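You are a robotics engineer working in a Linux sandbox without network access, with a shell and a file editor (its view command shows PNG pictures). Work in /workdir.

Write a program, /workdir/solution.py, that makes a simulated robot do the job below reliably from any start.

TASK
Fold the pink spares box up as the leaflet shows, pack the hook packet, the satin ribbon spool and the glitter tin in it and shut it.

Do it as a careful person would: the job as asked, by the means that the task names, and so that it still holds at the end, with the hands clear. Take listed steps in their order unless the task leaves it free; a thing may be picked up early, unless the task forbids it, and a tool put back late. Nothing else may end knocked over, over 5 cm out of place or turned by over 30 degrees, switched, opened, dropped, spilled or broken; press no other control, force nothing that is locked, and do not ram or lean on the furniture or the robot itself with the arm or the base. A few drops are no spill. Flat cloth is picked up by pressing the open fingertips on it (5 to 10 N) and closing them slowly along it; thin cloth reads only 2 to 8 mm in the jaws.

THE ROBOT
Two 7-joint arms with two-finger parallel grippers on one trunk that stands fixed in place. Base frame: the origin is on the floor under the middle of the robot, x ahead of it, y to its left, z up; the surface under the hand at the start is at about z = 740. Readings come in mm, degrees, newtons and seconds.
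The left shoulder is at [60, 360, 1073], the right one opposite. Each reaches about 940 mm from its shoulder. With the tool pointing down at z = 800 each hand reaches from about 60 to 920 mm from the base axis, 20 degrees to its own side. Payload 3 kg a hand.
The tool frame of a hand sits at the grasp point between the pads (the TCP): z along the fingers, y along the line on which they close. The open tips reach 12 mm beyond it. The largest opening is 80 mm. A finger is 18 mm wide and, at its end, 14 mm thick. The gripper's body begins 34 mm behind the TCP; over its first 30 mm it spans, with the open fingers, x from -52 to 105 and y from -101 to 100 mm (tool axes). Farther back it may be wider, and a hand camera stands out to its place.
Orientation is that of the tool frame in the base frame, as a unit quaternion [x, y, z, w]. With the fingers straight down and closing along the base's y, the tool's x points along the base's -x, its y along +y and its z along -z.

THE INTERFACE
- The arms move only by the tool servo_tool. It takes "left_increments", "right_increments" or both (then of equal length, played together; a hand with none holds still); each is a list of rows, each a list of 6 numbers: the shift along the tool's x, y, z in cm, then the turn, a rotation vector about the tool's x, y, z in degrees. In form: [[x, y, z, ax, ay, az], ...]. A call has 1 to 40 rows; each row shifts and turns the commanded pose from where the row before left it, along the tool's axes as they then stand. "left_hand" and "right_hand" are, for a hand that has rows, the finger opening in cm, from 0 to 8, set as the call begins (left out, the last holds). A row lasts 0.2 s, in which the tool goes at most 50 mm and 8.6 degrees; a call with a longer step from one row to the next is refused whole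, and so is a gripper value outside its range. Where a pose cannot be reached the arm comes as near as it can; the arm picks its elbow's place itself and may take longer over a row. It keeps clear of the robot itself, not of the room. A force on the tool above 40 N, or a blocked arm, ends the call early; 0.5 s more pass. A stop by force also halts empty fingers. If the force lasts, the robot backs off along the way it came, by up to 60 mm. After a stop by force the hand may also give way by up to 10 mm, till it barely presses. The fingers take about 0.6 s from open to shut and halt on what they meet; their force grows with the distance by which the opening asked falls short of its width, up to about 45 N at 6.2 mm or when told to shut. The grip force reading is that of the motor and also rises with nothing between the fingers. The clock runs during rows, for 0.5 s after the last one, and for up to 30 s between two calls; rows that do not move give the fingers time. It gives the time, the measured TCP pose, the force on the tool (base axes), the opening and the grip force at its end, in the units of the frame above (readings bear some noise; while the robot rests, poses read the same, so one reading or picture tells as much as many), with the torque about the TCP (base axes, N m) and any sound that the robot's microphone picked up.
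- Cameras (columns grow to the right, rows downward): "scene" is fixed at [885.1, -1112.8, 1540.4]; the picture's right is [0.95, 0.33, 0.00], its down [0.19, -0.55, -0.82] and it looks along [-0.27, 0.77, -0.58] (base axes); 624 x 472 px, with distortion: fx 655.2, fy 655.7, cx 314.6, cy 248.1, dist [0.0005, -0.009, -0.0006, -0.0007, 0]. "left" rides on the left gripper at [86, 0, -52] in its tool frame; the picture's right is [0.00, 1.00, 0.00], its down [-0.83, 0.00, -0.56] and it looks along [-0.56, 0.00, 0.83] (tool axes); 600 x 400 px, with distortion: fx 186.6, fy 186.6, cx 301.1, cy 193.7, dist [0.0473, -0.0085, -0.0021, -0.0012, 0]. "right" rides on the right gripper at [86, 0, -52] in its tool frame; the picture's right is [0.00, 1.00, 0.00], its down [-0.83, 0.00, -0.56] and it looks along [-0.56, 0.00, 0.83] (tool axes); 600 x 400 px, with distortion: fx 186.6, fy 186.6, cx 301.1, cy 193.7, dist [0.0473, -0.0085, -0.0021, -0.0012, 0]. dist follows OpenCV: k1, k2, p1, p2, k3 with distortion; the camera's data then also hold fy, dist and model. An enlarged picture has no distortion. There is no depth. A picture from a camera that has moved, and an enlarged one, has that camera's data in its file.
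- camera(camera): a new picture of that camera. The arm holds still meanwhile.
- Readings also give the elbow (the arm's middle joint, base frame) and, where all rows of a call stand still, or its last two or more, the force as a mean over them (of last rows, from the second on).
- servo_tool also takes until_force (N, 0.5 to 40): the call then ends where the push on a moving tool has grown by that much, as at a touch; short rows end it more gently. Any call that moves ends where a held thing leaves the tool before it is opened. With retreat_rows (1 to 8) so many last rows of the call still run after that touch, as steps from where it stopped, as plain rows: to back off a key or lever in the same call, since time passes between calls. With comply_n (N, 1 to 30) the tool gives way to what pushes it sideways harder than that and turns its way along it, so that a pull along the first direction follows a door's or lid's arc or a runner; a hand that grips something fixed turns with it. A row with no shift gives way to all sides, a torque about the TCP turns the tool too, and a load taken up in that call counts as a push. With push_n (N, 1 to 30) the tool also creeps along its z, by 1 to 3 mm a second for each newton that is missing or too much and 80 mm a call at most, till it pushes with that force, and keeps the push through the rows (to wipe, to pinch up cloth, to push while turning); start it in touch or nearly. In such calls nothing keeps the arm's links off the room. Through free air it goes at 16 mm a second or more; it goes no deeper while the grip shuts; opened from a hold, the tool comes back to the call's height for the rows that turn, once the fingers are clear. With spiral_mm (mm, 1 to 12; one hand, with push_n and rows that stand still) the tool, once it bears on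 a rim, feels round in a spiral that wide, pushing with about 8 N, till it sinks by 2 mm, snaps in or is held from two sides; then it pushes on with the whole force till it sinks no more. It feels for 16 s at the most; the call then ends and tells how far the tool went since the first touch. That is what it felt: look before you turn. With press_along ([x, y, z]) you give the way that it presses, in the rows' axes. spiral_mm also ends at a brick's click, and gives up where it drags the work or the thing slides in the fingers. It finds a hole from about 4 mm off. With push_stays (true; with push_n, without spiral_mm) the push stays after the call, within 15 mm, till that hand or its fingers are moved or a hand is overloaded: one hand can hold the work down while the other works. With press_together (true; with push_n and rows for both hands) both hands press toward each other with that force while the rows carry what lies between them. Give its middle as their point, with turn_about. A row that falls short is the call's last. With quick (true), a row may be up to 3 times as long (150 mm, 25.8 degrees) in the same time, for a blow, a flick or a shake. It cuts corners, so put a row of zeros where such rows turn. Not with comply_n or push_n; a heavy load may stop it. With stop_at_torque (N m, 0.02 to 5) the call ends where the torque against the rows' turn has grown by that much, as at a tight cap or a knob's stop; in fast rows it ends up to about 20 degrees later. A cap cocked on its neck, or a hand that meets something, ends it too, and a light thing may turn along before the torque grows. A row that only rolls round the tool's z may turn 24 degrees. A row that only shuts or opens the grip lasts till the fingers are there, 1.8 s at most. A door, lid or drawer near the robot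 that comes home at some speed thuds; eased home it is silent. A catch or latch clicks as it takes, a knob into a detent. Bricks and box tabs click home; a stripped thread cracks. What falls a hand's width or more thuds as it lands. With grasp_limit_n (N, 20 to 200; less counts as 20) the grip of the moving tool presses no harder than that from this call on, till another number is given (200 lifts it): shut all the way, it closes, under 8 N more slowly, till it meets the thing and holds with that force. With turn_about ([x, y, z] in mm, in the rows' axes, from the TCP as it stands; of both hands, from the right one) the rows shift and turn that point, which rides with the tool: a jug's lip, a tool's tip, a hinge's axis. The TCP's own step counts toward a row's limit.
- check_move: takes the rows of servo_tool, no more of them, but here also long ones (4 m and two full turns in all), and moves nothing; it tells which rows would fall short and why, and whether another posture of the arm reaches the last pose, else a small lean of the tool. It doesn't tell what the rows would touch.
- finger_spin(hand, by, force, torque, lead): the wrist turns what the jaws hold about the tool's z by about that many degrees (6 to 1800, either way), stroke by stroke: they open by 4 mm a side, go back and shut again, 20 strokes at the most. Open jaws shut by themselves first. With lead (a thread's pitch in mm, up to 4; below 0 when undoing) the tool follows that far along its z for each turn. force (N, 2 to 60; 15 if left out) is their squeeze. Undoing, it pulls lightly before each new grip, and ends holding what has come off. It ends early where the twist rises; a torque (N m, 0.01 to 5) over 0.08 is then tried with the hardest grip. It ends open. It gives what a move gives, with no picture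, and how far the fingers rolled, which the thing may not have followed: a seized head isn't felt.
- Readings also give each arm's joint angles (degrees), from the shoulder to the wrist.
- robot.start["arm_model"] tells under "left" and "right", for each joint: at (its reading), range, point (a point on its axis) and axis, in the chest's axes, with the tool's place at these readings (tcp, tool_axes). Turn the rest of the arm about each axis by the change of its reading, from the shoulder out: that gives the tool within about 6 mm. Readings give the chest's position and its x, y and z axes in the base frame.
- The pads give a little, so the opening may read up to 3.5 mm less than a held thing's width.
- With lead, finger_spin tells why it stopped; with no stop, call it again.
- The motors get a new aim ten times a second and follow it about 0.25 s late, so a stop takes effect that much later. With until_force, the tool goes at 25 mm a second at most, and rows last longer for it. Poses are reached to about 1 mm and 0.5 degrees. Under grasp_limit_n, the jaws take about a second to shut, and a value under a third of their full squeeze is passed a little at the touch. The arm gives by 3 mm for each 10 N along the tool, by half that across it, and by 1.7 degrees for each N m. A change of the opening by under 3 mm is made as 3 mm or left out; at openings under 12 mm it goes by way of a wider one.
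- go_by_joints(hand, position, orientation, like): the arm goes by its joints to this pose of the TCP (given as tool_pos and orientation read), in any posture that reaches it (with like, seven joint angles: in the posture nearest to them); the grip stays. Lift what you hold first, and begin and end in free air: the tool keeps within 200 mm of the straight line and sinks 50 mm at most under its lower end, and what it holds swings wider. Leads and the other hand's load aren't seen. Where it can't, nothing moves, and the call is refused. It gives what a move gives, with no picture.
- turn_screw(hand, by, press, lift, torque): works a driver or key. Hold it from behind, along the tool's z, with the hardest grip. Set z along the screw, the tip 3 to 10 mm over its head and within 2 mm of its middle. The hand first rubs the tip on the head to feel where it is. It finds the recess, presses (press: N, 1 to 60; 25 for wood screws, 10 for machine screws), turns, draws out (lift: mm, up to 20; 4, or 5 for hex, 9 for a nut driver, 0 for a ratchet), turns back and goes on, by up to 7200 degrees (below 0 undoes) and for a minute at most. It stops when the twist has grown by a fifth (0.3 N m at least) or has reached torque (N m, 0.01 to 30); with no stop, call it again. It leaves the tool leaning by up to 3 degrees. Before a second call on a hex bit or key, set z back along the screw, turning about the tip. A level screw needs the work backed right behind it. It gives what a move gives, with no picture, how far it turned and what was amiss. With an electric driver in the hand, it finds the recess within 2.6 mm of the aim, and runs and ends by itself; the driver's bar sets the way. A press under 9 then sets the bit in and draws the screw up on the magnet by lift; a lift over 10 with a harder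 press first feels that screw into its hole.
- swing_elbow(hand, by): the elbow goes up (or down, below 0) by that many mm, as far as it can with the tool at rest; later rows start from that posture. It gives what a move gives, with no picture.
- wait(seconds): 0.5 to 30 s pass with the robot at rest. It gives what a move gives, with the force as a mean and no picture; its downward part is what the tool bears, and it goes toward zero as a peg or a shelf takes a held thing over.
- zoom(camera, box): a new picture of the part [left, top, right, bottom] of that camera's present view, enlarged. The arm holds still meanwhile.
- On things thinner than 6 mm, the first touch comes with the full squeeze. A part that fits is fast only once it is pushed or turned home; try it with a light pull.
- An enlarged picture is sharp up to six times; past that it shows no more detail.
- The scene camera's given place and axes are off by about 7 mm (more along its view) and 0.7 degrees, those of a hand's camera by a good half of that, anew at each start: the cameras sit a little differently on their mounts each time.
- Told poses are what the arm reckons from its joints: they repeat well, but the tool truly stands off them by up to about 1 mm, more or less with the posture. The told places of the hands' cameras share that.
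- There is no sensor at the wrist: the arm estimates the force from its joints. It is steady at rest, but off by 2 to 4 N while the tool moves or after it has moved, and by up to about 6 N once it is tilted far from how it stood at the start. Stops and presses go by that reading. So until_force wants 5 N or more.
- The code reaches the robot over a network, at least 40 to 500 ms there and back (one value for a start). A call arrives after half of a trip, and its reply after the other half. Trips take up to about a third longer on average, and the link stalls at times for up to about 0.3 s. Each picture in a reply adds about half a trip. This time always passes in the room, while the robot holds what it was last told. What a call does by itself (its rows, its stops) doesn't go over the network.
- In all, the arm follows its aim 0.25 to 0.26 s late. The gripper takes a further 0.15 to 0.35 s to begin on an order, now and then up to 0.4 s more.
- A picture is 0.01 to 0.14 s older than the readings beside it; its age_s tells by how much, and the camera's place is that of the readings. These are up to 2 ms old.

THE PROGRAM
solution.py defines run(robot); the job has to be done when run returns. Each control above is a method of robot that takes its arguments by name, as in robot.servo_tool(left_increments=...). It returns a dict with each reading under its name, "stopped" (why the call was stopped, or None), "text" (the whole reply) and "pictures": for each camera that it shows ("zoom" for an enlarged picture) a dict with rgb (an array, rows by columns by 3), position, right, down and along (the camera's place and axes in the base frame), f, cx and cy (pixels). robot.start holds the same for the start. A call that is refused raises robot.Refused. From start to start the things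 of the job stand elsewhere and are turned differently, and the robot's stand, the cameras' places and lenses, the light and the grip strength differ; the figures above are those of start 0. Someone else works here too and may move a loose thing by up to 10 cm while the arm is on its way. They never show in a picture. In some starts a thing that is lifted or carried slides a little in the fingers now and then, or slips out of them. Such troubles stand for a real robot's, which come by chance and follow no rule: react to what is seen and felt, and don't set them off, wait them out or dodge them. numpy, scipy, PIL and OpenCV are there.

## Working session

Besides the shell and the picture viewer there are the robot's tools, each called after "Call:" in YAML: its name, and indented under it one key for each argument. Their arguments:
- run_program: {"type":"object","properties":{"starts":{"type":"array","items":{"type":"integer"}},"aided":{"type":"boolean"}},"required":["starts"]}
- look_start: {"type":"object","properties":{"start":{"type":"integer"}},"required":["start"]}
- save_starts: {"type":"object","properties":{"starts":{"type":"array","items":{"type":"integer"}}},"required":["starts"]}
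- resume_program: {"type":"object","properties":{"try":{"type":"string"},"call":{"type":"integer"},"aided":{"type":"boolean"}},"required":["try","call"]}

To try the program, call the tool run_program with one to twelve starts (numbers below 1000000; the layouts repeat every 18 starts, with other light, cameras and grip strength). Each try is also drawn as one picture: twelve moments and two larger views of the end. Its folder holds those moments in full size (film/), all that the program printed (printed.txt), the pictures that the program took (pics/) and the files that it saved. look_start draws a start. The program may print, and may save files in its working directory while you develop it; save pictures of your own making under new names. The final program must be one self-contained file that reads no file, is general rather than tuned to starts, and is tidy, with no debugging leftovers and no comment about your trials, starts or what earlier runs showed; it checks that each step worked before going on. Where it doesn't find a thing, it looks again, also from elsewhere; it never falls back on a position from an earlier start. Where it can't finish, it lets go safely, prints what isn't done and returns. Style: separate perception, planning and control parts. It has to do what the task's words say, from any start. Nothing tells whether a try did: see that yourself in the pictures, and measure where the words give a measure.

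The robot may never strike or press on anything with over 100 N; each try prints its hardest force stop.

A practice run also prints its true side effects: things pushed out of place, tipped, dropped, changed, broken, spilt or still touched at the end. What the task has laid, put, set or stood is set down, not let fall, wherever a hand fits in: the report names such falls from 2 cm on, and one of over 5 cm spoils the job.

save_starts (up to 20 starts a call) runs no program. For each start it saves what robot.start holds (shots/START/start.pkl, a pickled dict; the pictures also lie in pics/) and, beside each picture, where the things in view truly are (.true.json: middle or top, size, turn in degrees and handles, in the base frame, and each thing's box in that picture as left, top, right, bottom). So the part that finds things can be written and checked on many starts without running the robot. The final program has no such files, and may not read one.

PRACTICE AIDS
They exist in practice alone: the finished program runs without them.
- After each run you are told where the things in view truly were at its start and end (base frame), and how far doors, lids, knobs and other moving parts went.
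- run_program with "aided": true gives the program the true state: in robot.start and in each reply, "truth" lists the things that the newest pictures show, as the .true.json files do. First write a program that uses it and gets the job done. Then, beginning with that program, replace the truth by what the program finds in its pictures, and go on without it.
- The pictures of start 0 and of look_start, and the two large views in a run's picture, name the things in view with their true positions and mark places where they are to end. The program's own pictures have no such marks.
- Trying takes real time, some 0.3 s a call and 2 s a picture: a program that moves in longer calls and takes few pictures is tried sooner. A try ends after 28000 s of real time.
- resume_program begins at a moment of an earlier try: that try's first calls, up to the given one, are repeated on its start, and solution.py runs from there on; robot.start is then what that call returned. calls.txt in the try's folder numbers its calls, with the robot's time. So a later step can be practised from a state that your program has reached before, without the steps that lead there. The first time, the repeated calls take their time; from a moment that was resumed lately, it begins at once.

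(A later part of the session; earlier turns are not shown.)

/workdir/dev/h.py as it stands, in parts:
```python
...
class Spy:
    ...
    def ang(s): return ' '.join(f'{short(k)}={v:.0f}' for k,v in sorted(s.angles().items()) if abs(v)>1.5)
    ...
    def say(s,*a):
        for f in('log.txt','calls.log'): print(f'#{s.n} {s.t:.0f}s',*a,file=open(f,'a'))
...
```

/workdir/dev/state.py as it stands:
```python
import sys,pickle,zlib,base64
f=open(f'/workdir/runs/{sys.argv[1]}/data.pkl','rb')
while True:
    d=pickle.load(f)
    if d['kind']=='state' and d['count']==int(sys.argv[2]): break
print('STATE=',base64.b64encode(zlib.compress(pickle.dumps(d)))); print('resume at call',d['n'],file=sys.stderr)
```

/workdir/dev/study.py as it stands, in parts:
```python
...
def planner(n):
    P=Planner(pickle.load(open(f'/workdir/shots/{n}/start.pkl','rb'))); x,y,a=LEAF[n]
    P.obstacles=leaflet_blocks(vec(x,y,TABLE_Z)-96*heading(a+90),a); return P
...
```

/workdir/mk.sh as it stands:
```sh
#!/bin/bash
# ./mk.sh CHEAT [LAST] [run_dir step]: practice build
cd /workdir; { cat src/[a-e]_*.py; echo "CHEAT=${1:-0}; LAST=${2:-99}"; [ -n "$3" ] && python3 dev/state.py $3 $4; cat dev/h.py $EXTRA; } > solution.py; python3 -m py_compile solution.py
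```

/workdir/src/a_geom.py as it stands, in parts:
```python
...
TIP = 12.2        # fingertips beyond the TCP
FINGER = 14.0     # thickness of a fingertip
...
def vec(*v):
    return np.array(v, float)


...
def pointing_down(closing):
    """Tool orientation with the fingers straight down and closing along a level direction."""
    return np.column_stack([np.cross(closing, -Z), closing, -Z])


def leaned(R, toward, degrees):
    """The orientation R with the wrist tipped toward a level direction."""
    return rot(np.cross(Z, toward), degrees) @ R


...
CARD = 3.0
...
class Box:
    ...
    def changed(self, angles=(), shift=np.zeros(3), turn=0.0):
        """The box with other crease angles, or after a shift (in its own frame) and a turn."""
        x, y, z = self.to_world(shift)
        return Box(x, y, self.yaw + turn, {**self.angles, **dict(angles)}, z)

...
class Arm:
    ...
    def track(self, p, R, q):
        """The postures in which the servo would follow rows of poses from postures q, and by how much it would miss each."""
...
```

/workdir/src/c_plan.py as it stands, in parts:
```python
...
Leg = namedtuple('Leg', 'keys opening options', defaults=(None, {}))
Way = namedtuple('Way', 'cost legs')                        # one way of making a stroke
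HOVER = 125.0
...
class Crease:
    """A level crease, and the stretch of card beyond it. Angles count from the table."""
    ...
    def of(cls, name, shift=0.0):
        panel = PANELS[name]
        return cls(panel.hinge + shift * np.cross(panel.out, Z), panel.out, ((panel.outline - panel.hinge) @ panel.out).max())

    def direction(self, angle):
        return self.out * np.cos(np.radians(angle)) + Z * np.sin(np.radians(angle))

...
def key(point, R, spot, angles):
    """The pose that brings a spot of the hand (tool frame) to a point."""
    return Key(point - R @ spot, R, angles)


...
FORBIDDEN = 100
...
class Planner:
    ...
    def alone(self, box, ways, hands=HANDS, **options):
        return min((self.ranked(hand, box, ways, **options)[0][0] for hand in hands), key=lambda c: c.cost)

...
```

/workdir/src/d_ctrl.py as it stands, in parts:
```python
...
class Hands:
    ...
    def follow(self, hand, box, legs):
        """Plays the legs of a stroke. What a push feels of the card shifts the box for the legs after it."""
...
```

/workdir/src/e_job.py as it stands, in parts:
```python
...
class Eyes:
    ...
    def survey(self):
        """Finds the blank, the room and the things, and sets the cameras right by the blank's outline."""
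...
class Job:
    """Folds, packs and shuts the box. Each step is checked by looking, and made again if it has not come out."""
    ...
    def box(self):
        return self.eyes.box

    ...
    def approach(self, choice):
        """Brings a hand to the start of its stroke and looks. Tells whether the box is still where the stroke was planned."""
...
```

```bash
cd /workdir; cat runs/062_start16/log.txt | cut -c1-150 | sed -n '/INNER/,$p'
```

```text
#151 331s PRISE UP THE INNER WALL
#158 345s   see l moved 9 off 2.7 fit 0.03
#163 354s   see r moved 9 off 4.1 fit 0.03
#172 374s   ok r cost 0 hold [52 104] [10 -0 0]
#174 374s   see lr moved 4 off 1.2 fit 0.04 top 9/17 inner 6/5
#174 374s FOLD THE INNER WALL OVER
#182 397s   ok r cost 0 hold [52 104] [10 -0 0]
#184 397s   see lr moved 6 off 1.4 fit 0.03 top 44/32 inner 21/6 front 1/9
#188 405s FOLD THE INNER WALL OVER
#197 424s   see r moved 6 off 4.8 fit 0.02
#201 440s   ok r cost 0 hold [-52 104] [-10 0 0]
#203 440s   see lr moved 4 off 1.2 fit 0.03 top 53/65 inner 19/6
#203 440s LIFT THE FRONT WALL
#219 474s   ok r cost 1 hold [52 104] [-10 0 0]
#221 474s   see lr moved 1 off 1.9 fit 0.02 front 16/16
#221 474s ROLL THE INNER WALL IN
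#235 500s ! r stopped in row 2 (right hand): F at 45 N 
#238 505s ! r stopped in row 3 (right hand): F at 42 N 
#242 512s   FAILED r cost 5 hold [52 104] [-10 0 0]
#244 512s   see lr moved 7 off 0.7 fit 0.03 front 43/44 top 66/65 inner 7/6
#248 520s ROLL THE INNER WALL IN
#250 525s   see l moved 8 off 2.0 fit 0.03
#255 534s   see r moved 5 off 2.2 fit 0.05
#282 584s   ok r cost 3 hold [52 104] [10 -0 0]
#284 584s   see lr moved 3 off 1.7 fit 0.04 front 46/51 top 90/66 inner 90/39
#288 593s ROLL THE INNER WALL IN
#316 643s ! r stopped in row 3 (right hand): F at 41 N 
#320 650s ! r stopped in row 2 (right hand): F at 42 N 
#328 666s ! r stopped in row 1 (right hand): F at 40 N 
#332 672s   ok r cost 4 hold [52 104] [-10 0 0]
#334 672s   see lr moved 7 off 2.3 fit 0.02 front 54/52 top 90/62 inner 90/54
#338 680s MOVE [0 0] -18 6s
#342 690s   see l moved 5 off 0.9 fit 0.02
#346 698s   ok l cost 0
#347 698s   see l moved 29 off 1.3 fit 0.01
#347 698s ROLL THE INNER WALL IN
#355 712s   see r moved 5 off 1.8 fit 0.03
#379 758s ! r heard:click, click
#381 761s   ok r cost 9 hold [52 104] [10 -0 0]
#383 761s   see lr moved 1 off 1.0 fit 0.04 front 87/89 top 91/90 inner 90/89
#383 761s TURN THE BACK EAR+ IN
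#402 808s   ok r cost 1 hold [-42 212] [-7 7 -3]
#404 808s   see lr moved 4 off 1.1 fit 0.03 be+ 85/82
#404 808s TURN THE BACK EAR- IN
#412 824s   see l moved 6 off 3.1 fit 0.02
#424 856s   ok r cost 0 hold [45 215] [7 7 0]
#426 856s   see lr moved 2 off 1.2 fit 0.05 be- 85/85
#426 856s PRISE UP THE WING+
#450 908s   ok l cost 3 hold [-41 150] [7 -4 6]
#452 908s   see lr moved 1 off 1.4 fit 0.02 w+ 21/24
#452 908s MOVE [0 0] 18 11s
#458 932s   see r moved 5 off 4.0 fit 0.02
#463 942s   ok r cost 0
#464 942s PRISE UP THE WING-
#467 950s   see l moved 5 off 2.2 fit 0.02
#483 981s   ok r cost 6 hold [42 189] [-4 -7 6]
#485 981s   see lr moved 4 off 1.0 fit 0.03 w- 18/21
#485 981s MOVE [50 87] 40 210s
#494 1029s   see r moved 3 off 3.7 fit 0.02
#499 1039s   ok r cost 0
#500 1039s PRISE UP THE FLAP
#500 1039s MOVE [0 60] 40 163s
#504 1078s   see l moved 6 off 4.9 fit 0.02
#509 1088s   ok l cost 0
#510 1088s   see l moved 4 off 4.8 fit 0.03
#510 1088s PRISE UP THE FLAP
#528 1123s   ok r cost 10 hold [32 146] [7 -7 -3]
#530 1123s   see lr moved 4 off 4.5 fit 0.03 flap 24/24
#530 1123s FOLD THE FLAP OVER
#547 1170s   ok l cost 5 hold [-35 171] [0 8 6]
#549 1170s   see lr moved 2 off 1.6 fit 0.04 flap 59/57
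#549 1170s FOLD THE WING- OVER
#563 1202s   see r moved 5 off 4.7 fit 0.03
#567 1220s   ok r cost 0 hold [38 152] [8 -5 -3]
#569 1220s   see lr moved 2 off 1.7 fit 0.04 w- 94/91
#569 1220s FOLD THE WING+ OVER
#588 1267s   ok l cost 1 hold [-38 152] [-8 -5 -3]
#590 1267s   see lr moved 2 off 2.0 fit 0.02 w+ 87/90
#590 1267s MOVE [-30 0] 0 7s
#603 1302s   ok l cost 0
#604 1302s LIFT THE BACK WALL
#620 1336s   ok r cost 0 hold [66 -62] [10 -0 0]
#622 1336s   see lr moved 2 off 3.2 fit 0.04 back 24/nan
#622 1336s STAND THE BACK WALL UP
#626 1346s MOVE [15 -26] 0 2s
#634 1360s   ok l cost 0
#635 1360s STAND THE BACK WALL UP
#651 1401s ! l left hand out of reach, approa:row 10 (row 10: the arm would meet the other arm; short by 10.0 mm and 0.0 degrees)
#652 1402s ! l left hand out of reach, approa:row 1 (row 1: the arm would meet the other arm; short by 7.0 mm and 0.0 degrees)
#652 1402s   FAILED l cost 7 hold [-65 -62] [8 -0 6]
#654 1402s   see lr moved 13 off 12.2 fit 0.03 back 36/nan w- 90/80
#658 1414s STAND THE BACK WALL UP
#660 1417s   see r moved 13 off 5.9 fit 0.06 back 20/34
#670 1437s   see l moved 4 off 8.3 fit 0.06
#674 1453s   ok l cost 1 hold [-65 -62] [-8 0 -6]
#676 1453s   see lr moved 17 off 17.0 fit 0.03 back 39/nan
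#680 1464s PICK hook packet
#680 1464s MOVE none 142s
#680 1464s UNFINISHED the hook packet cannot be reached, or has no room in the box
#682 1499s end real 2976
```

```bash
cd /workdir; awk '/PRISE UP THE INNER/{f=1} f' runs/062_start12/calls.log | grep -v '^#' | awk '$1>=167 && $1<=381' | sed -e 's/be[+-]=[-0-9]* //g' -e 's/s[+-]=[-0-9]* *//g' | cut -c1-150 | awk '($1>=167&&$1<=176)||($1>=229&&$1<=233)||($1>=247&&$1<=251)||($1>=274&&$1<=293)||($1>=305&&$1<=344)||($1>=358)'
```

```text
168 375s se r 4 [0 -140 37] F [1 -0 -0] w80  | [575 -262 79] fe+=85 fe-=86 
169 377s se r 5 [-0 -134 15] F [-0 -2 1] w80  | [575 -262 79] fe+=85 fe-=86 
170 380s se r 7 [-1 -129 16] F [-1 -14 -1] w80  | [573 -262 78] fe+=85 fe-=86 
171 382s se r 6 [-1 -119 49] F [-1 -11 3] w80  | [573 -262 78] front=4 fe+=85 fe-=86 inner=15 top=17
172 384s se r 6 [0 -128 15] F [-1 -6 -1] w80  | [573 -262 78] fe+=85 fe-=86 top=4
173 386s se r 6 [-0 -128 16] F [0 -11 -0] w80  | [573 -262 78] fe+=85 fe-=86 inner=2 top=5
174 388s se r 9 [-0 -112 55] F [0 -6 2] w80  | [573 -262 78] front=8 fe+=85 fe-=86 inner=14 top=24
175 391s wa r 0 [-0 -112 55] F [-0 -5 3] w80  | [573 -262 78] front=8 fe+=85 fe-=86 inner=14 top=25
176 393s se r 7 [0 -131 139] F [0 -0 -1] w80  | [573 -262 78] fe+=85 fe-=86 top=10
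230 500s se r 6 [-1 -190 13] F [-1 -1 1] w23  | [571 -259 78] fe-=85 top=18
231 506s se r 22 [-2 -119 48] F [0 -26 14] w1  | [567 -259 78] front=28 fe+=85 fe-=85 inner=-6 top=63
232 511s wa r 0 [-2 -119 47] F [-0 -26 14] w1  | [566 -259 78] front=27 fe+=85 fe-=85 inner=-6 top=64
233 514s se r 10 [-0 -152 141] F [-0 -3 -0] w1  | [567 -259 78] front=11 top=34
248 544s se r 6 [0 -190 13] F [-0 2 2] w1  | [569 -260 78] front=11 fe+=85 fe-=85 top=34
249 550s se r 22 [-2 -116 45] F [-6 -23 19] w1  | [564 -259 77] front=31 fe+=85 fe-=85 inner=2 top=64
250 556s wa r 0 [-0 -112 40] F [1 -14 7] w1  | [564 -259 77] front=27 fe+=85 fe-=85 inner=2 top=116
251 558s se r 10 [-0 -152 142] F [2 -0 -1] w1  | [564 -259 77] front=12 fe+=85 fe-=85 top=65
275 606s se r 5 [-25 -99 129] F [1 -1 -0] w30  | [566 -258 78] front=18 fe+=85 fe-=85 top=65
277 609s se r 4 [-25 -99 40] F [-0 -1 2] w80  | [566 -258 78] front=7 fe+=85 fe-=85 inner=2 top=77
278 612s se r 14 [-26 -51 86] F [-2 -6 16] w79  | [566 -258 78] front=76 fe+=88 fe-=88 top=76
279 614s se r 1 [-26 -56 82] F [-3 -5 15] w66  | [565 -258 78] front=77 fe+=88 fe-=88 top=75
280 616s se r 1 [-26 -60 80] F [-2 -5 16] w56  | [565 -258 78] front=77 fe+=88 fe-=88 top=74
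281 617s se r 1 [-26 -64 77] F [-0 -5 16] w45  | [565 -258 78] front=77 fe+=88 fe-=88 top=73
282 618s se r 1 [-26 -69 74] F [-0 -5 15] w35  | [565 -258 78] front=76 fe+=88 fe-=88 top=74
283 620s se r 5 [-25 -66 70] F [-1 -10 28] w36  | [565 -258 78] front=72 fe+=87 fe-=87 top=89
284 622s wa r 0 [-25 -66 70] F [-1 -10 28] w36  | [565 -258 78] front=72 fe+=87 fe-=87 top=90
285 623s se r 2 [-26 -69 67] F [-3 -12 31] w30  | [565 -258 78] front=70 fe+=89 fe-=89 top=97
286 625s se r 2 [-25 -72 64] F [1 -1 4] w24 stopped in row 2 (right hand): F at 44 N  | [565 -258 77] front=64 fe+=88 fe-=88 inner=5 top=102
287 626s se l 4 [46 104 16] F [8 7 28] w80  | [565 -258 77] front=65 fe+=89 fe-=89 inner=5 top=101
288 628s se l 3 [46 104 16] F [3 -1 28] w80  | [565 -258 77] front=65 fe+=88 fe-=88 inner=5 top=101
289 629s se r 3 [-25 -72 65] F [-0 -0 2] w24 stopped in row 3 (right hand): F at 43 N  | [562 -257 77] front=64 fe+=88 fe-=88 inner=4 top=99
290 631s se l 4 [46 103 16] F [5 9 28] w80  | [563 -258 77] front=64 fe+=88 fe-=88 inner=4 top=98
291 632s se l 3 [46 103 16] F [-0 -5 27] w80  | [563 -258 77] front=64 fe+=88 fe-=88 inner=4 top=98
292 633s se r 1 [-25 -72 65] F [-0 -1 2] w30  | [563 -258 77] front=66 fe+=88 fe-=88 inner=4 top=98
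293 635s se r 3 [-25 -86 132] F [0 1 -1] w30  | [563 -258 77] front=42 fe+=85 fe-=86 top=66
305 656s se l 3 [44 103 16] F [2 1 27] w80  | [560 -256 77] front=41 fe+=85 
306 659s go r 0 [-206 82 347] F [1 1 1] w30  | [560 -256 77] front=41 fe+=85 
307 661s se r 9 [-47 -91 150] F [1 0 1] w30  | [560 -256 77] front=41 fe-=86 top=66
309 664s se r 4 [-48 -90 60] F [-1 -0 0] w80  | [560 -256 77] front=41 fe+=85 fe-=86 top=66
310 667s se r 14 [-48 -47 80] F [0 -4 0] w80  | [560 -256 77] front=83 fe+=89 fe-=89 top=66
311 669s se r 1 [-48 -53 76] F [1 -2 0] w66  | [560 -256 77] front=82 fe+=89 fe-=89 top=66
312 670s se r 1 [-48 -58 73] F [0 -5 -0] w62  | [560 -256 77] front=77 fe+=88 fe-=88 top=71
313 671s se r 1 [-48 -63 71] F [2 -6 -1] w61  | [560 -257 77] front=70 fe+=88 fe-=88 inner=2 top=77
314 672s se r 1 [-49 -67 68] F [1 -6 2] w60  | [560 -257 77] front=65 fe+=87 fe-=87 inner=3 top=83
315 674s se r 5 [-48 -62 61] F [2 -5 12] w59  | [560 -257 77] front=64 fe+=87 fe-=87 inner=7 top=96
316 676s wa r 0 [-48 -62 61] F [1 -6 11] w59  | [560 -257 77] front=64 fe+=87 fe-=87 inner=7 top=96
317 678s se r 2 [-48 -62 58] F [-1 1 23] w58  | [560 -257 77] front=63 fe+=88 fe-=88 inner=22 top=90
318 679s se r 2 [-48 -61 53] F [2 1 3] w54 stopped in row 2 (right hand): F at 40 N  | [562 -257 77] front=67 fe+=88 fe-=88 inner=72 top=48
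319 681s se l 4 [44 104 16] F [10 6 28] w80  | [562 -257 77] front=67 fe+=88 fe-=88 inner=81 top=39
320 682s se l 3 [44 104 16] F [3 -4 27] w80  | [562 -257 77] front=67 fe+=88 fe-=88 inner=84 top=37
321 684s se r 3 [-48 -61 52] F [-3 3 22] w51  | [562 -257 77] front=68 fe+=88 fe-=88 inner=96 top=24
322 685s se r 2 [-47 -61 46] F [-3 11 28] w51  | [562 -257 78] front=69 fe+=88 fe-=88 inner=106 top=15
323 686s se r 2 [-47 -61 45] F [-1 -1 1] w41 stopped in row 2 (right hand): F at 46 N  | [555 -255 77] back=2 front=61 fe+=87 fe-=87 inner=68 top=31
324 688s se l 4 [43 103 16] F [7 7 29] w79  | [554 -256 77] back=3 front=62 fe+=87 fe-=87 inner=126 top=-36
325 690s se l 3 [43 103 16] F [-2 -4 27] w79  | [554 -256 77] back=3 front=62 fe+=87 fe-=87 inner=128 top=-38
326 691s se r 3 [-48 -69 34] F [-0 -12 10] w29  | [553 -256 76] front=57 fe+=87 fe-=87 inner=135 top=-32
327 693s se r 4 [-48 -68 34] F [0 -12 10] w29  | [553 -256 76] front=57 fe+=87 fe-=87 inner=135 top=-32
328 694s se r 2 [-48 -67 28] F [-1 -11 8] w28  | [553 -256 76] front=54 fe+=86 fe-=86 inner=136 top=-24
329 695s se r 2 [-48 -67 24] F [-2 -5 17] w26  | [553 -256 76] front=54 fe+=86 fe-=86 inner=134 top=-18
330 696s se r 2 [-48 -67 24] F [-1 -2 28] w26  | [553 -256 76] front=54 fe+=87 fe-=86 inner=133 top=-16
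331 699s se r 8 [-48 -67 24] F [-3 -0 34] w26  | [553 -256 76] front=54 fe+=88 fe-=87 inner=132 top=-16
332 701s se r 8 [-48 -66 24] F [-2 -1 33] w26  | [553 -255 76] front=55 fe+=89 fe-=87 inner=132 top=-15
333 704s se r 8 [-48 -66 24] F [-3 0 36] w26  | [553 -255 76] front=55 fe+=89 fe-=87 inner=132 top=-15
334 706s se r 8 [-47 -66 24] F [-3 -0 36] w26  | [553 -255 77] front=55 fe+=89 fe-=87 inner=132 top=-15
335 708s se r 8 [-47 -66 24] F [-2 -0 35] w26  | [553 -255 77] front=55 fe+=89 fe-=87 inner=132 top=-15
336 711s se r 8 [-47 -66 25] F [-1 2 37] w26  | [553 -255 77] front=56 fe+=90 fe-=87 inner=132 top=-15
337 713s se r 8 [-47 -66 25] F [-1 2 36] w26  | [553 -255 77] front=56 fe+=90 fe-=87 inner=132 top=-15
338 716s se r 8 [-47 -66 25] F [-1 2 35] w26  | [553 -255 77] front=56 fe+=90 fe-=87 inner=132 top=-15
339 718s se r 8 [-47 -66 25] F [-1 1 36] w26  | [553 -255 77] front=56 fe+=90 fe-=87 inner=132 top=-15
340 720s se r 1 [-47 -64 21] F [-0 1 18] w35  | [553 -255 77] front=52 fe+=88 fe-=88 inner=111 top=11
341 722s se r 4 [-46 -58 95] F [2 1 2] w32 stopped in row 4 (left hand): F at 40 N  | [555 -255 78] front=34 fe+=85 fe-=86 inner=81 top=6
342 723s se l 4 [42 103 16] F [6 6 25] w80  | [556 -256 77] front=34 fe+=85 fe-=86 inner=80 top=7
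343 724s se l 3 [42 103 17] F [-1 -3 27] w79  | [556 -256 77] front=34 fe+=85 fe-=86 inner=80 top=7
344 726s se r 2 [-50 -62 136] F [0 -1 -1] w32  | [556 -256 77] front=34 fe-=86 inner=79 top=7
358 749s se l 4 [-47 103 16] F [9 6 28] w80  | [552 -255 77] front=35 fe-=86 
359 751s se l 3 [-47 103 16] F [-2 -3 27] w80  | [552 -255 77] front=35 fe-=86 
360 752s go r 0 [-340 92 347] F [0 -0 0] w32  | [552 -255 77] front=35 fe-=86 
361 756s se r 14 [46 -97 146] F [2 -1 0] w32  | [552 -255 77] front=35 fe+=85 inner=79 top=7
363 759s se r 4 [46 -97 56] F [-0 -0 -0] w80  | [552 -255 77] front=35 fe+=85 fe-=85 inner=79 top=7
364 762s se r 14 [45 -47 83] F [0 -3 1] w80  | [552 -255 77] front=86 fe+=89 fe-=89 inner=79 top=7
365 764s se r 1 [45 -53 79] F [0 -2 1] w66  | [552 -255 77] front=85 fe+=89 fe-=89 inner=79 top=7
366 766s se r 1 [46 -57 77] F [-0 -1 1] w57  | [552 -255 77] front=85 fe+=89 fe-=89 inner=79 top=7
367 767s se r 1 [46 -61 74] F [2 -2 1] w46  | [552 -255 77] front=84 fe+=89 fe-=89 inner=79 top=7
368 768s se r 1 [45 -64 70] F [2 -1 1] w36  | [552 -255 77] front=85 fe+=89 fe-=89 inner=79 top=7
369 770s se r 5 [45 -59 59] F [-0 -2 1] w36  | [552 -255 77] front=86 fe+=89 fe-=89 inner=90 top=18
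370 772s wa r 0 [45 -59 59] F [-0 -2 1] w36  | [552 -255 77] front=86 fe+=89 fe-=89 inner=90 top=18
371 773s se r 2 [46 -60 52] F [0 -1 2] w30  | [552 -255 77] front=84 fe+=89 fe-=89 inner=102 top=26
372 775s se r 2 [47 -60 45] F [1 2 1] w25  | [552 -255 77] front=88 fe+=89 fe-=89 inner=115 top=31
373 777s se r 2 [47 -62 37] F [1 2 1] w18  | [552 -255 77] front=90 fe+=90 fe-=90 inner=124 top=41
374 779s se r 2 [48 -61 29] F [2 3 1] w15  | [552 -255 77] front=90 fe+=90 fe-=90 inner=123 top=50
375 781s se r 4 [48 -62 28] F [2 -2 -0] w9  | [552 -255 77] front=91 fe+=90 fe-=90 inner=122 top=57
376 782s se r 2 [48 -63 28] F [-1 3 12] w9  | [552 -255 77] front=90 fe+=90 fe-=90 inner=120 top=60
377 783s se r 2 [48 -63 24] F [-1 5 15] w9  | [552 -255 77] front=90 fe+=90 fe-=90 inner=119 top=60
378 784s se r 2 [49 -63 22] F [-2 8 25] w9  | [552 -255 77] front=90 fe+=90 fe-=90 inner=114 top=66
379 787s se r 8 [49 -63 21] F [-3 8 28] w10 heard:click, click | [552 -255 77] front=90 fe+=90 fe-=90 inner=101 top=80
380 788s se r 1 [49 -63 21] F [-3 6 18] w34  | [552 -255 77] front=90 fe+=90 fe-=90 inner=99 top=80
381 790s se r 4 [48 -62 130] F [2 1 -0] w34  | [552 -255 77] front=90 fe+=90 fe-=90 inner=99 top=80
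```

```bash
cd /workdir; grep -v '^#' runs/062_start12/calls.log | awk '($1>=630&&$1<=691)' | sed -e 's/[bf]e[+-]=[-0-9]* //g' -e 's/s[+-]=[-0-9]* *//g' -e 's/inner=[0-9]* *//; s/top=[0-9]* *//; s/front=[0-9]* *//' | cut -c1-130; grep 'step ' runs/062_start12/calls.log | tr '\n' ';'
```

```text
630 1350s se l 4 [61 -63 69] F [3 -0 19] w0  | [641 -209 117] flap=58 w-=89
631 1352s se l 3 [61 -63 69] F [0 -0 20] w0  | [641 -209 117] flap=58 w-=89
632 1354s se r 5 [-48 173 130] F [2 -1 -1] w50  | [641 -209 117] flap=58 w-=89
633 1357s go r 0 [-48 173 130] F [1 1 0] w50  | [641 -209 116] flap=58 w-=89
634 1359s se r 7 [-84 200 122] F [2 -0 -0] w50  | [641 -209 116] flap=58 w-=89
636 1361s se r 4 [-83 184 31] F [1 -0 -0] w34  | [641 -209 116] flap=58 w-=89
637 1364s se r 1 [-83 185 30] F [0 2 -1] w3  | [641 -209 116] flap=58 w-=89
638 1368s se r 15 [-83 101 119] F [-1 2 1] w3  | [642 -209 116] back=55 flap=58 lid=5 w-=89
639 1373s wa r 0 [-83 101 119] F [-1 1 1] w3  | [642 -209 116] back=56 flap=58 lid=5 w-=89
640 1375s se r 7 [-83 151 90] F [2 -3 -0] w3  | [642 -209 116] back=31 flap=58 lid=2 w-=89
641 1376s se r 1 [-83 151 90] F [2 -2 1] w30  | [642 -209 116] back=23 flap=58 w-=88
642 1378s se r 3 [-83 148 184] F [1 -1 -1] w30  | [642 -209 116] flap=58 w-=88
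645 1384s se r 11 [3 164 244] F [-0 -0 1] w30  | [642 -209 116] back=23 flap=58 
646 1386s go r 0 [3 165 243] F [1 -0 1] w30  | [642 -209 116] back=23 flap=58 
647 1388s se r 7 [-30 294 134] F [0 -0 -0] w30  | [642 -209 116] flap=58 w-=88
649 1391s se r 4 [-31 254 60] F [2 0 0] w1  | [642 -209 116] flap=58 w+=90 w-=88
650 1395s se r 16 [-32 85 172] F [-3 5 0] w0  | [654 -210 123] flap=58 lid=9 w+=75 w-=88
651 1402s wa r 0 [-32 84 172] F [-2 4 -0] w0  | [653 -210 123] flap=58 lid=9 w+=74 w-=88
652 1406s se r 10 [-30 209 178] F [-0 -0 0] w1  | [653 -210 123] flap=58 w+=74 w-=88
655 1410s se r 12 [36 241 347] F [2 -1 0] w1  | [653 -210 123] back=37 
656 1412s se l 6 [96 -53 175] F [-2 -2 -1] w0  | [651 -209 123] back=36 flap=58 w+=74
657 1419s se r 14 [-105 -125 129] F [1 -2 0] w1  | [651 -209 123] 
659 1423s se r 4 [-104 -124 46] F [1 -1 1] w58  | [651 -209 123] 
660 1425s se r 2 [-104 -124 19] F [1 -0 1] w58  | [651 -209 123] 
661 1427s se r 1 [-104 -124 19] F [1 -0 1] w37  | [651 -209 123] 
662 1428s se r 4 [-105 -125 107] F [0 -1 0] w37  | [651 -209 123] 
663 1431s se l 5 [138 -39 291] F [-1 -2 2] w0  | [651 -209 123] 
664 1433s go l 0 [139 -38 290] F [-0 -0 2] w0  | [651 -209 123] 
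665 1436s se l 12 [548 -97 346] F [0 -2 2] w0  | [651 -209 123] 
666 1439s se r 9 [27 20 110] F [-0 -2 -1] w37  | [651 -209 123] back=36 w+=74
668 1441s se r 2 [27 20 111] F [0 -2 -1] w37  | [651 -209 123] back=36 w+=74
670 1443s se r 2 [27 20 80] F [0 -0 -1] w37  | [651 -209 123] back=36 
671 1444s se r 4 [27 20 26] F [0 -2 -0] w37  | [651 -209 123] back=36 
672 1446s se r 2 [27 20 26] F [-0 -2 -0] w47  | [651 -209 123] back=36 
673 1447s se r 4 [27 21 135] F [1 -0 -0] w47  | [651 -209 123] back=36 w+=74
675 1451s go r 0 [28 20 135] F [1 -0 0] w47  | [651 -209 123] back=36 w+=74
676 1453s se r 6 [197 -47 129] F [0 -1 0] w47  | [651 -209 123] back=36 w+=74
678 1455s se r 6 [198 -50 46] F [-0 -1 -0] w70  | [651 -209 123] back=36 w+=74
679 1457s se r 2 [197 -50 20] F [1 -2 0] w70  | [651 -209 123] back=36 w+=74
680 1459s se r 1 [197 -50 19] F [1 -2 0] w48  | [651 -209 123] back=36 w+=74
681 1461s se r 4 [197 -50 108] F [-1 -1 -1] w48  | [651 -209 123] back=36 w+=74
682 1464s se r 10 [-22 -25 111] F [0 -1 0] w48  | [651 -209 123] back=36 w-=88
684 1466s se r 2 [-22 -24 81] F [-0 -0 -2] w48  | [651 -209 123] back=36 w-=88
685 1468s se r 4 [-22 -24 26] F [0 -1 -0] w48  | [651 -209 123] back=36 
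686 1469s se r 2 [-23 -24 25] F [0 -1 0] w60  | [651 -209 123] back=36 
687 1471s se r 4 [-22 -24 136] F [-0 -1 1] w60  | [651 -209 123] back=36 w-=88
689 1503s se r 2 [-22 -17 150] F [0 -2 0] w60  | [651 -209 123] back=36 w-=88
690 1504s go r 0 [-21 -17 151] F [0 -2 1] w60  | [651 -209 123] back=36 w-=88
691 1507s se r 10 [36 232 348] F [0 -1 1] w60  | [651 -209 123] back=36 flap=58 w+=74 w-=88
#42 step 1 real 129;#63 step 2 real 200;#95 step 3 real 312;#115 step 4 real 378;#141 step 5 real 465;#154 step 6 real 523;#383 step 7 real 1149;#404 step 8 real 1232;#426 step 9 real 1308;#450 step 10 real 1381;#479 step 11 real 1456;#581 step 12 real 1932;#600 step 13 real 2010;#620 step 14 real 2091;#654 step 15 real 2276;#674 step 16 real 2361;#688 step 17 real 2403;
```

View /workdir/runs/062_start12/film.png

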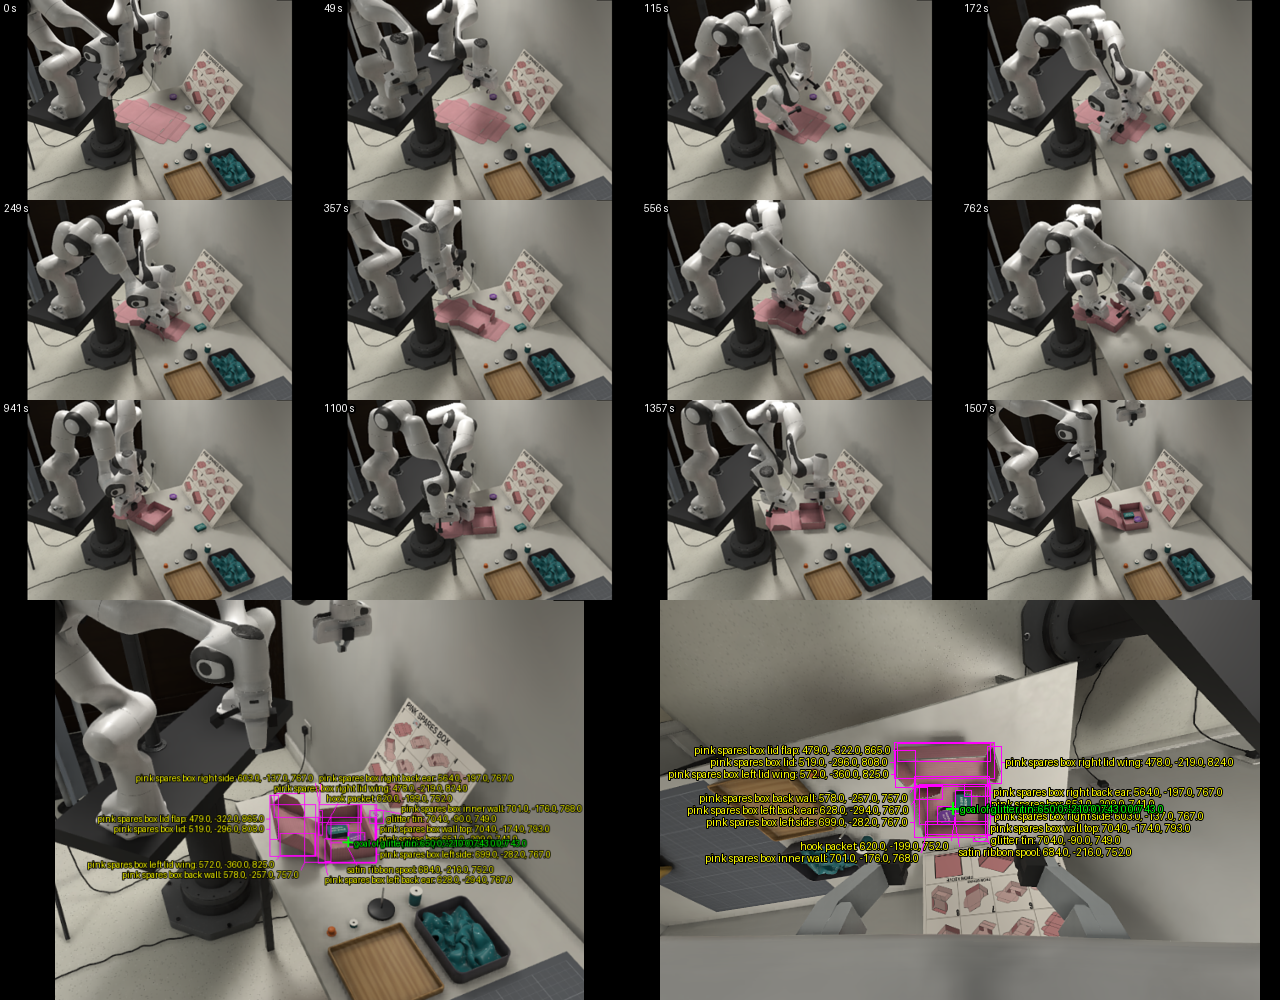

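```bash
cd /workdir
cat > dev/x63.py <<'E'
def lever_ways(name, angles, shifts, d, P, over, top, rows, dt=0.0):
    """d: inner pad's distance from the hinge on the panel (negative: on the parent)."""
    ways = []
    for shift, flip in itertools.product(shifts, (1, -1)):
        c = Crease.of(name, shift); w = c.length - d
        up = pointing_down(flip * c.out)
        t0 = np.degrees(CARD / (w + FINGER + 4)) + dt
        def at(phi, lift=0.0, st=0):
            R = leaned(up, c.out, t0 - phi)
            if d > 0:
                point = c.hinge + d * c.direction(phi) + CARD / 2 * c.direction(phi + 90); spot = vec(0, -flip * w / 2, TIP)
            else:
                back = FINGER * (phi > t0); point = c.hinge + (d - back) * c.out + CARD / 2 * Z; spot = vec(0, -flip * (w / 2 + back), TIP)
            return key(point + lift * Z, R, spot, {**angles, name: phi})
        push = {'push': -P * Z}
        arc = [at(a) for a in np.linspace(0, top, rows + 1)[1:]]
        legs = [Leg([at(0, HOVER), at(0, 22)], w + 12), Leg([at(0, 8), at(0, 2), at(0)]), Leg([at(0)] * 4, None, push), Leg([at(0)] * 5, w - over, push),
                Leg(arc[:rows // 2], None, push), Leg(arc[rows // 2:], w - over - 3 * (d <= 0), {**push, 'dwell': 2}),
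                Leg([at(top, 4)] * 2, w + 14), Leg([at(top, 20), at(0, 50), at(0, HOVER)])]
        ways.append(Way(abs(shift - shifts[0]) / 60, legs))
    return ways
SETS={0:[('inner',13,25,4,28,8,0),('side+',-3,25,3,30,8,0),('side-',13,25,4,28,8,0),('wing+',-3,25,3,30,8,0),('wing-',-3,15,3,30,8,0),('flap',-3,25,3,30,8,0)],
      1:[('inner',11,15,4,28,8,0),('side+',-3,18,3,30,8,0),('side-',11,15,4,28,8,0),('wing+',13,25,4,28,8,0),('wing-',-3,25,3,30,8,-.7),('flap',13,25,4,28,8,0)],
      2:[('inner',13,29,6,28,6,-.7),('side+',-3,29,3,30,6,0),('side-',13,29,6,28,6,-.7),('wing+',-3,25,1,30,8,0),('wing-',-3,25,3,30,8,.7),('flap',-3,29,5,30,8,0)]}
def jr(J):
    J.eyes.survey(); spy=J.hands.robot
    k={0:0,1:1,2:2}[int(min(range(3),key=lambda i:np.hypot(*(J.box.origin[:2]-[(592,-163),(577,-263),(641,-159)][i]))))]
    for name,*par in SETS[k]:
        spy.say('LEVER',name,par)
        for _ in range(2):
            c=J.planner.alone(J.box,lever_ways(name,J.box.angles,(0,) if name=='inner' else (0,15,-15),*par))
            if c.cost<FORBIDDEN and J.approach(c):
                J.follow(c,J.box.changed({name:14})); J.eyes.track([c.hand],[name]); spy.say('  ',spy.ang()); break
            spy.say('  cost',c.cost)
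Job.run=jr; Job.withdraw=lambda J:None
E
EXTRA=dev/x63.py ./mk.sh 1; (timeout 400 top -b -d 20 -n 18 > /tmp/top.log 2>&1 &)
```

```text
(no output)
```

Call:
run_program:
  starts: [10,12,16]
  aided: true

```text
start 10: the program ran to its end; ended at 206 s after 123 calls; force stops 1, the hardest at 40 N; side effects: none; picture: runs/063_start10/film.png
truly, at the start (base frame, mm): pink spares box middle [592.0, -163.0, 741.0], turned 76.0 degrees; hook packet middle [810.0, -267.0, 749.0], turned 3.0 degrees; pink spares box inside top [591.0, -163.0, 743.0], turned 76.0 degrees; satin ribbon spool middle [715.0, -19.0, 749.0], turned 47.0 degrees; glitter tin middle [766.0, -81.0, 749.0], turned -78.0 degrees; box leaflet middle [865.0, 31.0, 873.0], turned -45.0 degrees; pink spares box left back ear middle [476.0, -249.0, 741.0], turned to 0.0 degrees (shut 90.0, open 0.0); pink spares box left side middle [565.0, -272.0, 741.0], turned to -0.0 degrees (shut 90.0, open 0.0); pink spares box left lid wing middle [391.0, -216.0, 741.0], turned to 0.0 degrees (shut 90.0, open 0.0); pink spares box right side middle [620.0, -54.0, 741.0], turned to -0.0 degrees (shut 90.0, open 0.0); pink spares box right back ear middle [531.0, -32.0, 741.0], turned to 0.0 degrees (shut 90.0, open 0.0); pink spares box back wall middle [503.0, -140.0, 741.0], turned to -0.0 degrees (shut 90.0, open 0.0); pink spares box right front ear middle [710.0, -77.0, 741.0], turned to -0.0 degrees (shut 90.0, open 0.0); pink spares box left front ear middle [654.0, -295.0, 741.0], turned to -0.0 degrees (shut 90.0, open 0.0); pink spares box lid middle [419.0, -119.0, 741.0], turned to -0.0 degrees (shut 90.0, open 0.0); pink spares box front wall middle [682.0, -186.0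, 741.0], turned to -0.0 degrees (shut 90.0, open 0.0)
truly, at the end (base frame, mm): pink spares box middle [596.0, -162.0, 742.0], turned 75.0 degrees; hook packet middle [810.0, -267.0, 749.0], turned 3.0 degrees; pink spares box inside top [594.0, -161.0, 743.0], turned 75.0 degrees; satin ribbon spool middle [715.0, -19.0, 749.0], turned 47.0 degrees; glitter tin middle [766.0, -81.0, 749.0], turned -78.0 degrees; pink spares box lid flap middle [344.0, -93.0, 748.0], turned to 18.7 degrees (shut 90.0, open 0.0); pink spares box lid middle [423.0, -114.0, 742.0], turned to -0.0 degrees (shut 90.0, open 0.0); pink spares box right lid wing middle [446.0, -17.0, 747.0], turned to 17.4 degrees (shut 90.0, open 0.0); pink spares box left lid wing middle [393.0, -211.0, 742.0], turned to 1.1 degrees (shut 90.0, open 0.0); pink spares box back wall middle [507.0, -137.0, 742.0], turned to 0.0 degrees (shut 90.0, open 0.0); pink spares box left back ear middle [477.0, -245.0, 742.0], turned to 0.6 degrees (shut 90.0, open 0.0); pink spares box right back ear middle [537.0, -29.0, 742.0], turned to 0.3 degrees (shut 90.0, open 0.0); pink spares box left side middle [566.0, -270.0, 742.0], turned to 0.1 degrees (shut 90.0, open 0.0); pink spares box right side middle [625.0, -53.0, 742.0], turned to 0.5 degrees (shut 90.0, open 0.0); pink spares box front wall middle [685.0, -186.0, 742.0], turned to 0.0 degrees (shut 90.0, open 0.0); pink spares box left front ear middle [655.0, -294.0, 742.0], turned to 0.4 degrees (shut 90.0, open 0.0)
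truly, parts that move: pink spares box left back ear turns from 90 (shut) to 0 (open) degrees: 0 at the start, 0 to 0.6 on the way, 0.6 at the end; pink spares box left side turns from 90 (shut) to 0 (open) degrees: -0 at the start, -0 to 0.2 on the way, 0.1 at the end; pink spares box left lid wing turns from 90 (shut) to 0 (open) degrees: 0 at the start, 0 to 1.1 on the way, 1.1 at the end; pink spares box right side turns from 90 (shut) to 0 (open) degrees: -0 at the start, -0 to 0.7 on the way, 0.5 at the end; pink spares box right back ear turns from 90 (shut) to 0 (open) degrees: 0 at the start, 0 to 0.4 on the way, 0.3 at the end; pink spares box back wall turns from 90 (shut) to 0 (open) degrees: -0 at the start, -0.1 to 0.1 on the way, 0 at the end; pink spares box right front ear turns from 90 (shut) to 0 (open) degrees: -0 at the start, -0 to 0.4 on the way, 0.2 at the end; pink spares box left front ear turns from 90 (shut) to 0 (open) degrees: -0 at the start, -0 to 0.4 on the way, 0.4 at the end

start 12: the program ran to its end; ended at 235 s after 126 calls; force stops 4, the hardest at 41 N; side effects: none; picture: runs/063_start12/film.png
truly, at the start (base frame, mm): pink spares box middle [577.0, -263.0, 741.0], turned 79.0 degrees; hook packet middle [820.0, -224.0, 749.0], turned 51.0 degrees; pink spares box inside top [575.0, -263.0, 743.0], turned 79.0 degrees; satin ribbon spool middle [582.0, -18.0, 749.0], turned -137.0 degrees; glitter tin middle [704.0, -90.0, 749.0], turned -34.0 degrees; pink spares box left lid wing middle [378.0, -326.0, 741.0], turned to 0.0 degrees (shut 90.0, open 0.0); pink spares box left back ear middle [464.0, -354.0, 741.0], turned to 0.0 degrees (shut 90.0, open 0.0); pink spares box right back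 ear middle [509.0, -135.0, 741.0], turned to 0.0 degrees (shut 90.0, open 0.0); pink spares box lid middle [401.0, -227.0, 741.0], turned to -0.0 degrees (shut 90.0, open 0.0); pink spares box right lid wing middle [418.0, -128.0, 741.0], turned to 0.0 degrees (shut 90.0, open 0.0); pink spares box left side middle [554.0, -373.0, 741.0], turned to -0.0 degrees (shut 90.0, open 0.0); pink spares box back wall middle [486.0, -245.0, 741.0], turned to -0.0 degrees (shut 90.0, open 0.0); pink spares box lid flap middle [320.0, -211.0, 741.0], turned to 0.0 degrees (shut 90.0, open 0.0); pink spares box right side middle [599.0, -153.0, 741.0], turned to -0.0 degrees (shut 90.0, open 0.0); box leaflet middle [805.0, 17.0, 873.0], turned -46.0 degrees; pink spares box left front ear middle [645.0, -391.0, 741.0], turned to -0.0 degrees (shut 90.0, open 0.0)
truly, at the end (base frame, mm): pink spares box middle [568.0, -279.0, 742.0], turned 81.0 degrees; hook packet middle [820.0, -224.0, 749.0], turned 51.0 degrees; pink spares box inside top [566.0, -278.0, 743.0], turned 81.0 degrees; satin ribbon spool middle [582.0, -18.0, 749.0], turned -137.0 degrees; glitter tin middle [704.0, -90.0, 749.0], turned -34.0 degrees; pink spares box lid flap middle [310.0, -237.0, 742.0], turned to 1.2 degrees (shut 90.0, open 0.0); pink spares box lid middle [391.0, -250.0, 742.0], turned to -0.0 degrees (shut 90.0, open 0.0); pink spares box left lid wing middle [372.0, -350.0, 742.0], turned to 0.6 degrees (shut 90.0, open 0.0); pink spares box right lid wing middle [404.0, -150.0, 742.0], turned to 0.1 degrees (shut 90.0, open 0.0); pink spares box back wall middle [477.0, -264.0, 742.0], turned to 0.0 degrees (shut 90.0, open 0.0); pink spares box left back ear middle [460.0, -375.0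, 742.0], turned to 0.9 degrees (shut 90.0, open 0.0); pink spares box right back ear middle [495.0, -154.0, 742.0], turned to 0.3 degrees (shut 90.0, open 0.0); pink spares box left side middle [550.0, -389.0, 742.0], turned to 1.2 degrees (shut 90.0, open 0.0); pink spares box right side middle [586.0, -168.0, 742.0], turned to 0.8 degrees (shut 90.0, open 0.0); pink spares box front wall middle [659.0, -293.0, 742.0], turned to 0.0 degrees (shut 90.0, open 0.0); pink spares box left front ear middle [642.0, -404.0, 742.0], turned to 0.5 degrees (shut 90.0, open 0.0)
truly, parts that move: pink spares box left lid wing turns from 90 (shut) to 0 (open) degrees: 0 at the start, 0 to 0.6 on the way, 0.6 at the end; pink spares box left back ear turns from 90 (shut) to 0 (open) degrees: 0 at the start, 0 to 1 on the way, 0.9 at the end; pink spares box right back ear turns from 90 (shut) to 0 (open) degrees: 0 at the start, 0 to 0.5 on the way, 0.3 at the end; pink spares box lid turns from 90 (shut) to 0 (open) degrees: -0 at the start, -1.3 to 0.2 on the way, -0 at the end; pink spares box right lid wing turns from 90 (shut) to 0 (open) degrees: 0 at the start, 0 to 0.2 on the way, 0.1 at the end; pink spares box left side turns from 90 (shut) to 0 (open) degrees: -0 at the start, -0 to 1.6 on the way, 1.2 at the end; pink spares box back wall turns from 90 (shut) to 0 (open) degrees: -0 at the start, -2.1 to 0.1 on the way, 0 at the end; pink spares box lid flap turns from 90 (shut) to 0 (open) degrees: 0 at the start, 0 to 1.2 on the way, 1.2 at the end

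start 16: the program ran to its end; ended at 246 s after 135 calls; force stops 6, the hardest at 44 N; side effects: none; picture: runs/063_start16/film.png
truly, at the start (base frame, mm): pink spares box middle [641.0, -159.0, 741.0], turned 38.0 degrees; hook packet middle [920.0, -186.0, 749.0], turned -121.0 degrees; pink spares box inside top [640.0, -158.0, 743.0], turned 38.0 degrees; satin ribbon spool middle [776.0, -9.0, 749.0], turned -44.0 degrees; glitter tin middle [826.0, -74.0, 749.0], turned 60.0 degrees; pink spares box lid flap middle [478.0, 46.0, 741.0], turned to -0.0 degrees (shut 90.0, open 0.0); pink spares box lid middle [529.0, -19.0, 741.0], turned to -0.0 degrees (shut 90.0, open 0.0); pink spares box right lid wing middle [607.0, 46.0, 741.0], turned to 0.0 degrees (shut 90.0, open 0.0); pink spares box left lid wing middle [448.0, -79.0, 741.0], turned to 0.0 degrees (shut 90.0, open 0.0); pink spares box left front ear middle [610.0, -302.0, 741.0], turned to -0.0 degrees (shut 90.0, open 0.0); pink spares box back wall middle [583.0, -87.0, 741.0], turned to -0.0 degrees (shut 90.0, open 0.0); pink spares box left side middle [553.0, -229.0, 741.0], turned to -0.0 degrees (shut 90.0, open 0.0); pink spares box right back ear middle [671.0, -18.0, 741.0], turned to 0.0 degrees (shut 90.0, open 0.0); pink spares box left back ear middle [496.0, -157.0, 741.0], turned to 0.0 degrees (shut 90.0, open 0.0); pink spares box front wall middle [698.0, -232.0, 741.0], turned to -0.0 degrees (shut 90.0, open 0.0); pink spares box wall top middle [716.0, -254.0, 741.0], turned to -0.0 degrees (shut 90.0, open 0.0)
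truly, at the end (base frame, mm): pink spares box middle [649.0, -161.0, 742.0], turned 39.0 degrees; hook packet middle [920.0, -186.0, 749.0], turned -121.0 degrees; pink spares box inside top [648.0, -160.0, 743.0], turned 39.0 degrees; satin ribbon spool middle [776.0, -9.0, 749.0], turned -44.0 degrees; glitter tin middle [826.0, -74.0, 749.0], turned 60.0 degrees; pink spares box lid flap middle [486.0, 42.0, 748.0], turned to 19.4 degrees (shut 90.0, open 0.0); pink spares box lid middle [536.0, -21.0, 741.0], turned to 0.0 degrees (shut 90.0, open 0.0); pink spares box right lid wing middle [613.0, 44.0, 747.0], turned to 16.5 degrees (shut 90.0, open 0.0); pink spares box left lid wing middle [456.0, -82.0, 746.0], turned to 13.8 degrees (shut 90.0, open 0.0); pink spares box back wall middle [591.0, -89.0, 742.0], turned to -0.0 degrees (shut 90.0, open 0.0); pink spares box left back ear middle [504.0, -160.0, 742.0], turned to 0.2 degrees (shut 90.0, open 0.0); pink spares box right back ear middle [679.0, -19.0, 742.0], turned to 0.2 degrees (shut 90.0, open 0.0); pink spares box left side middle [561.0, -231.0, 742.0], turned to 0.3 degrees (shut 90.0, open 0.0); pink spares box right side middle [736.0, -91.0, 742.0], turned to 0.6 degrees (shut 90.0, open 0.0); pink spares box left front ear middle [619.0, -303.0, 742.0], turned to 0.4 degrees (shut 90.0, open 0.0); pink spares box front wall middle [707.0, -233.0, 742.0], turned to -0.0 degrees (shut 90.0, open 0.0)
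truly, parts that move: pink spares box lid flap turns from 90 (shut) to 0 (open) degrees: -0 at the start, -0 to 42.1 on the way, 19.4 at the end; pink spares box lid turns from 90 (shut) to 0 (open) degrees: -0 at the start, -0.1 to 0.3 on the way, 0 at the end; pink spares box right lid wing turns from 90 (shut) to 0 (open) degrees: 0 at the start, 0 to 37.9 on the way, 16.5 at the end; pink spares box left lid wing turns from 90 (shut) to 0 (open) degrees: 0 at the start, 0 to 32.9 on the way, 13.8 at the end; pink spares box left front ear turns from 90 (shut) to 0 (open) degrees: -0 at the start, -0 to 0.5 on the way, 0.4 at the end; pink spares box back wall turns from 90 (shut) to 0 (open) degrees: -0 at the start, -0.4 to 0.1 on the way, -0 at the end; pink spares box left side turns from 90 (shut) to 0 (open) degrees: -0 at the start, -0.1 to 0.3 on the way, 0.3 at the end; pink spares box right back ear turns from 90 (shut) to 0 (open) degrees: 0 at the start, 0 to 0.3 on the way, 0.2 at the end
```

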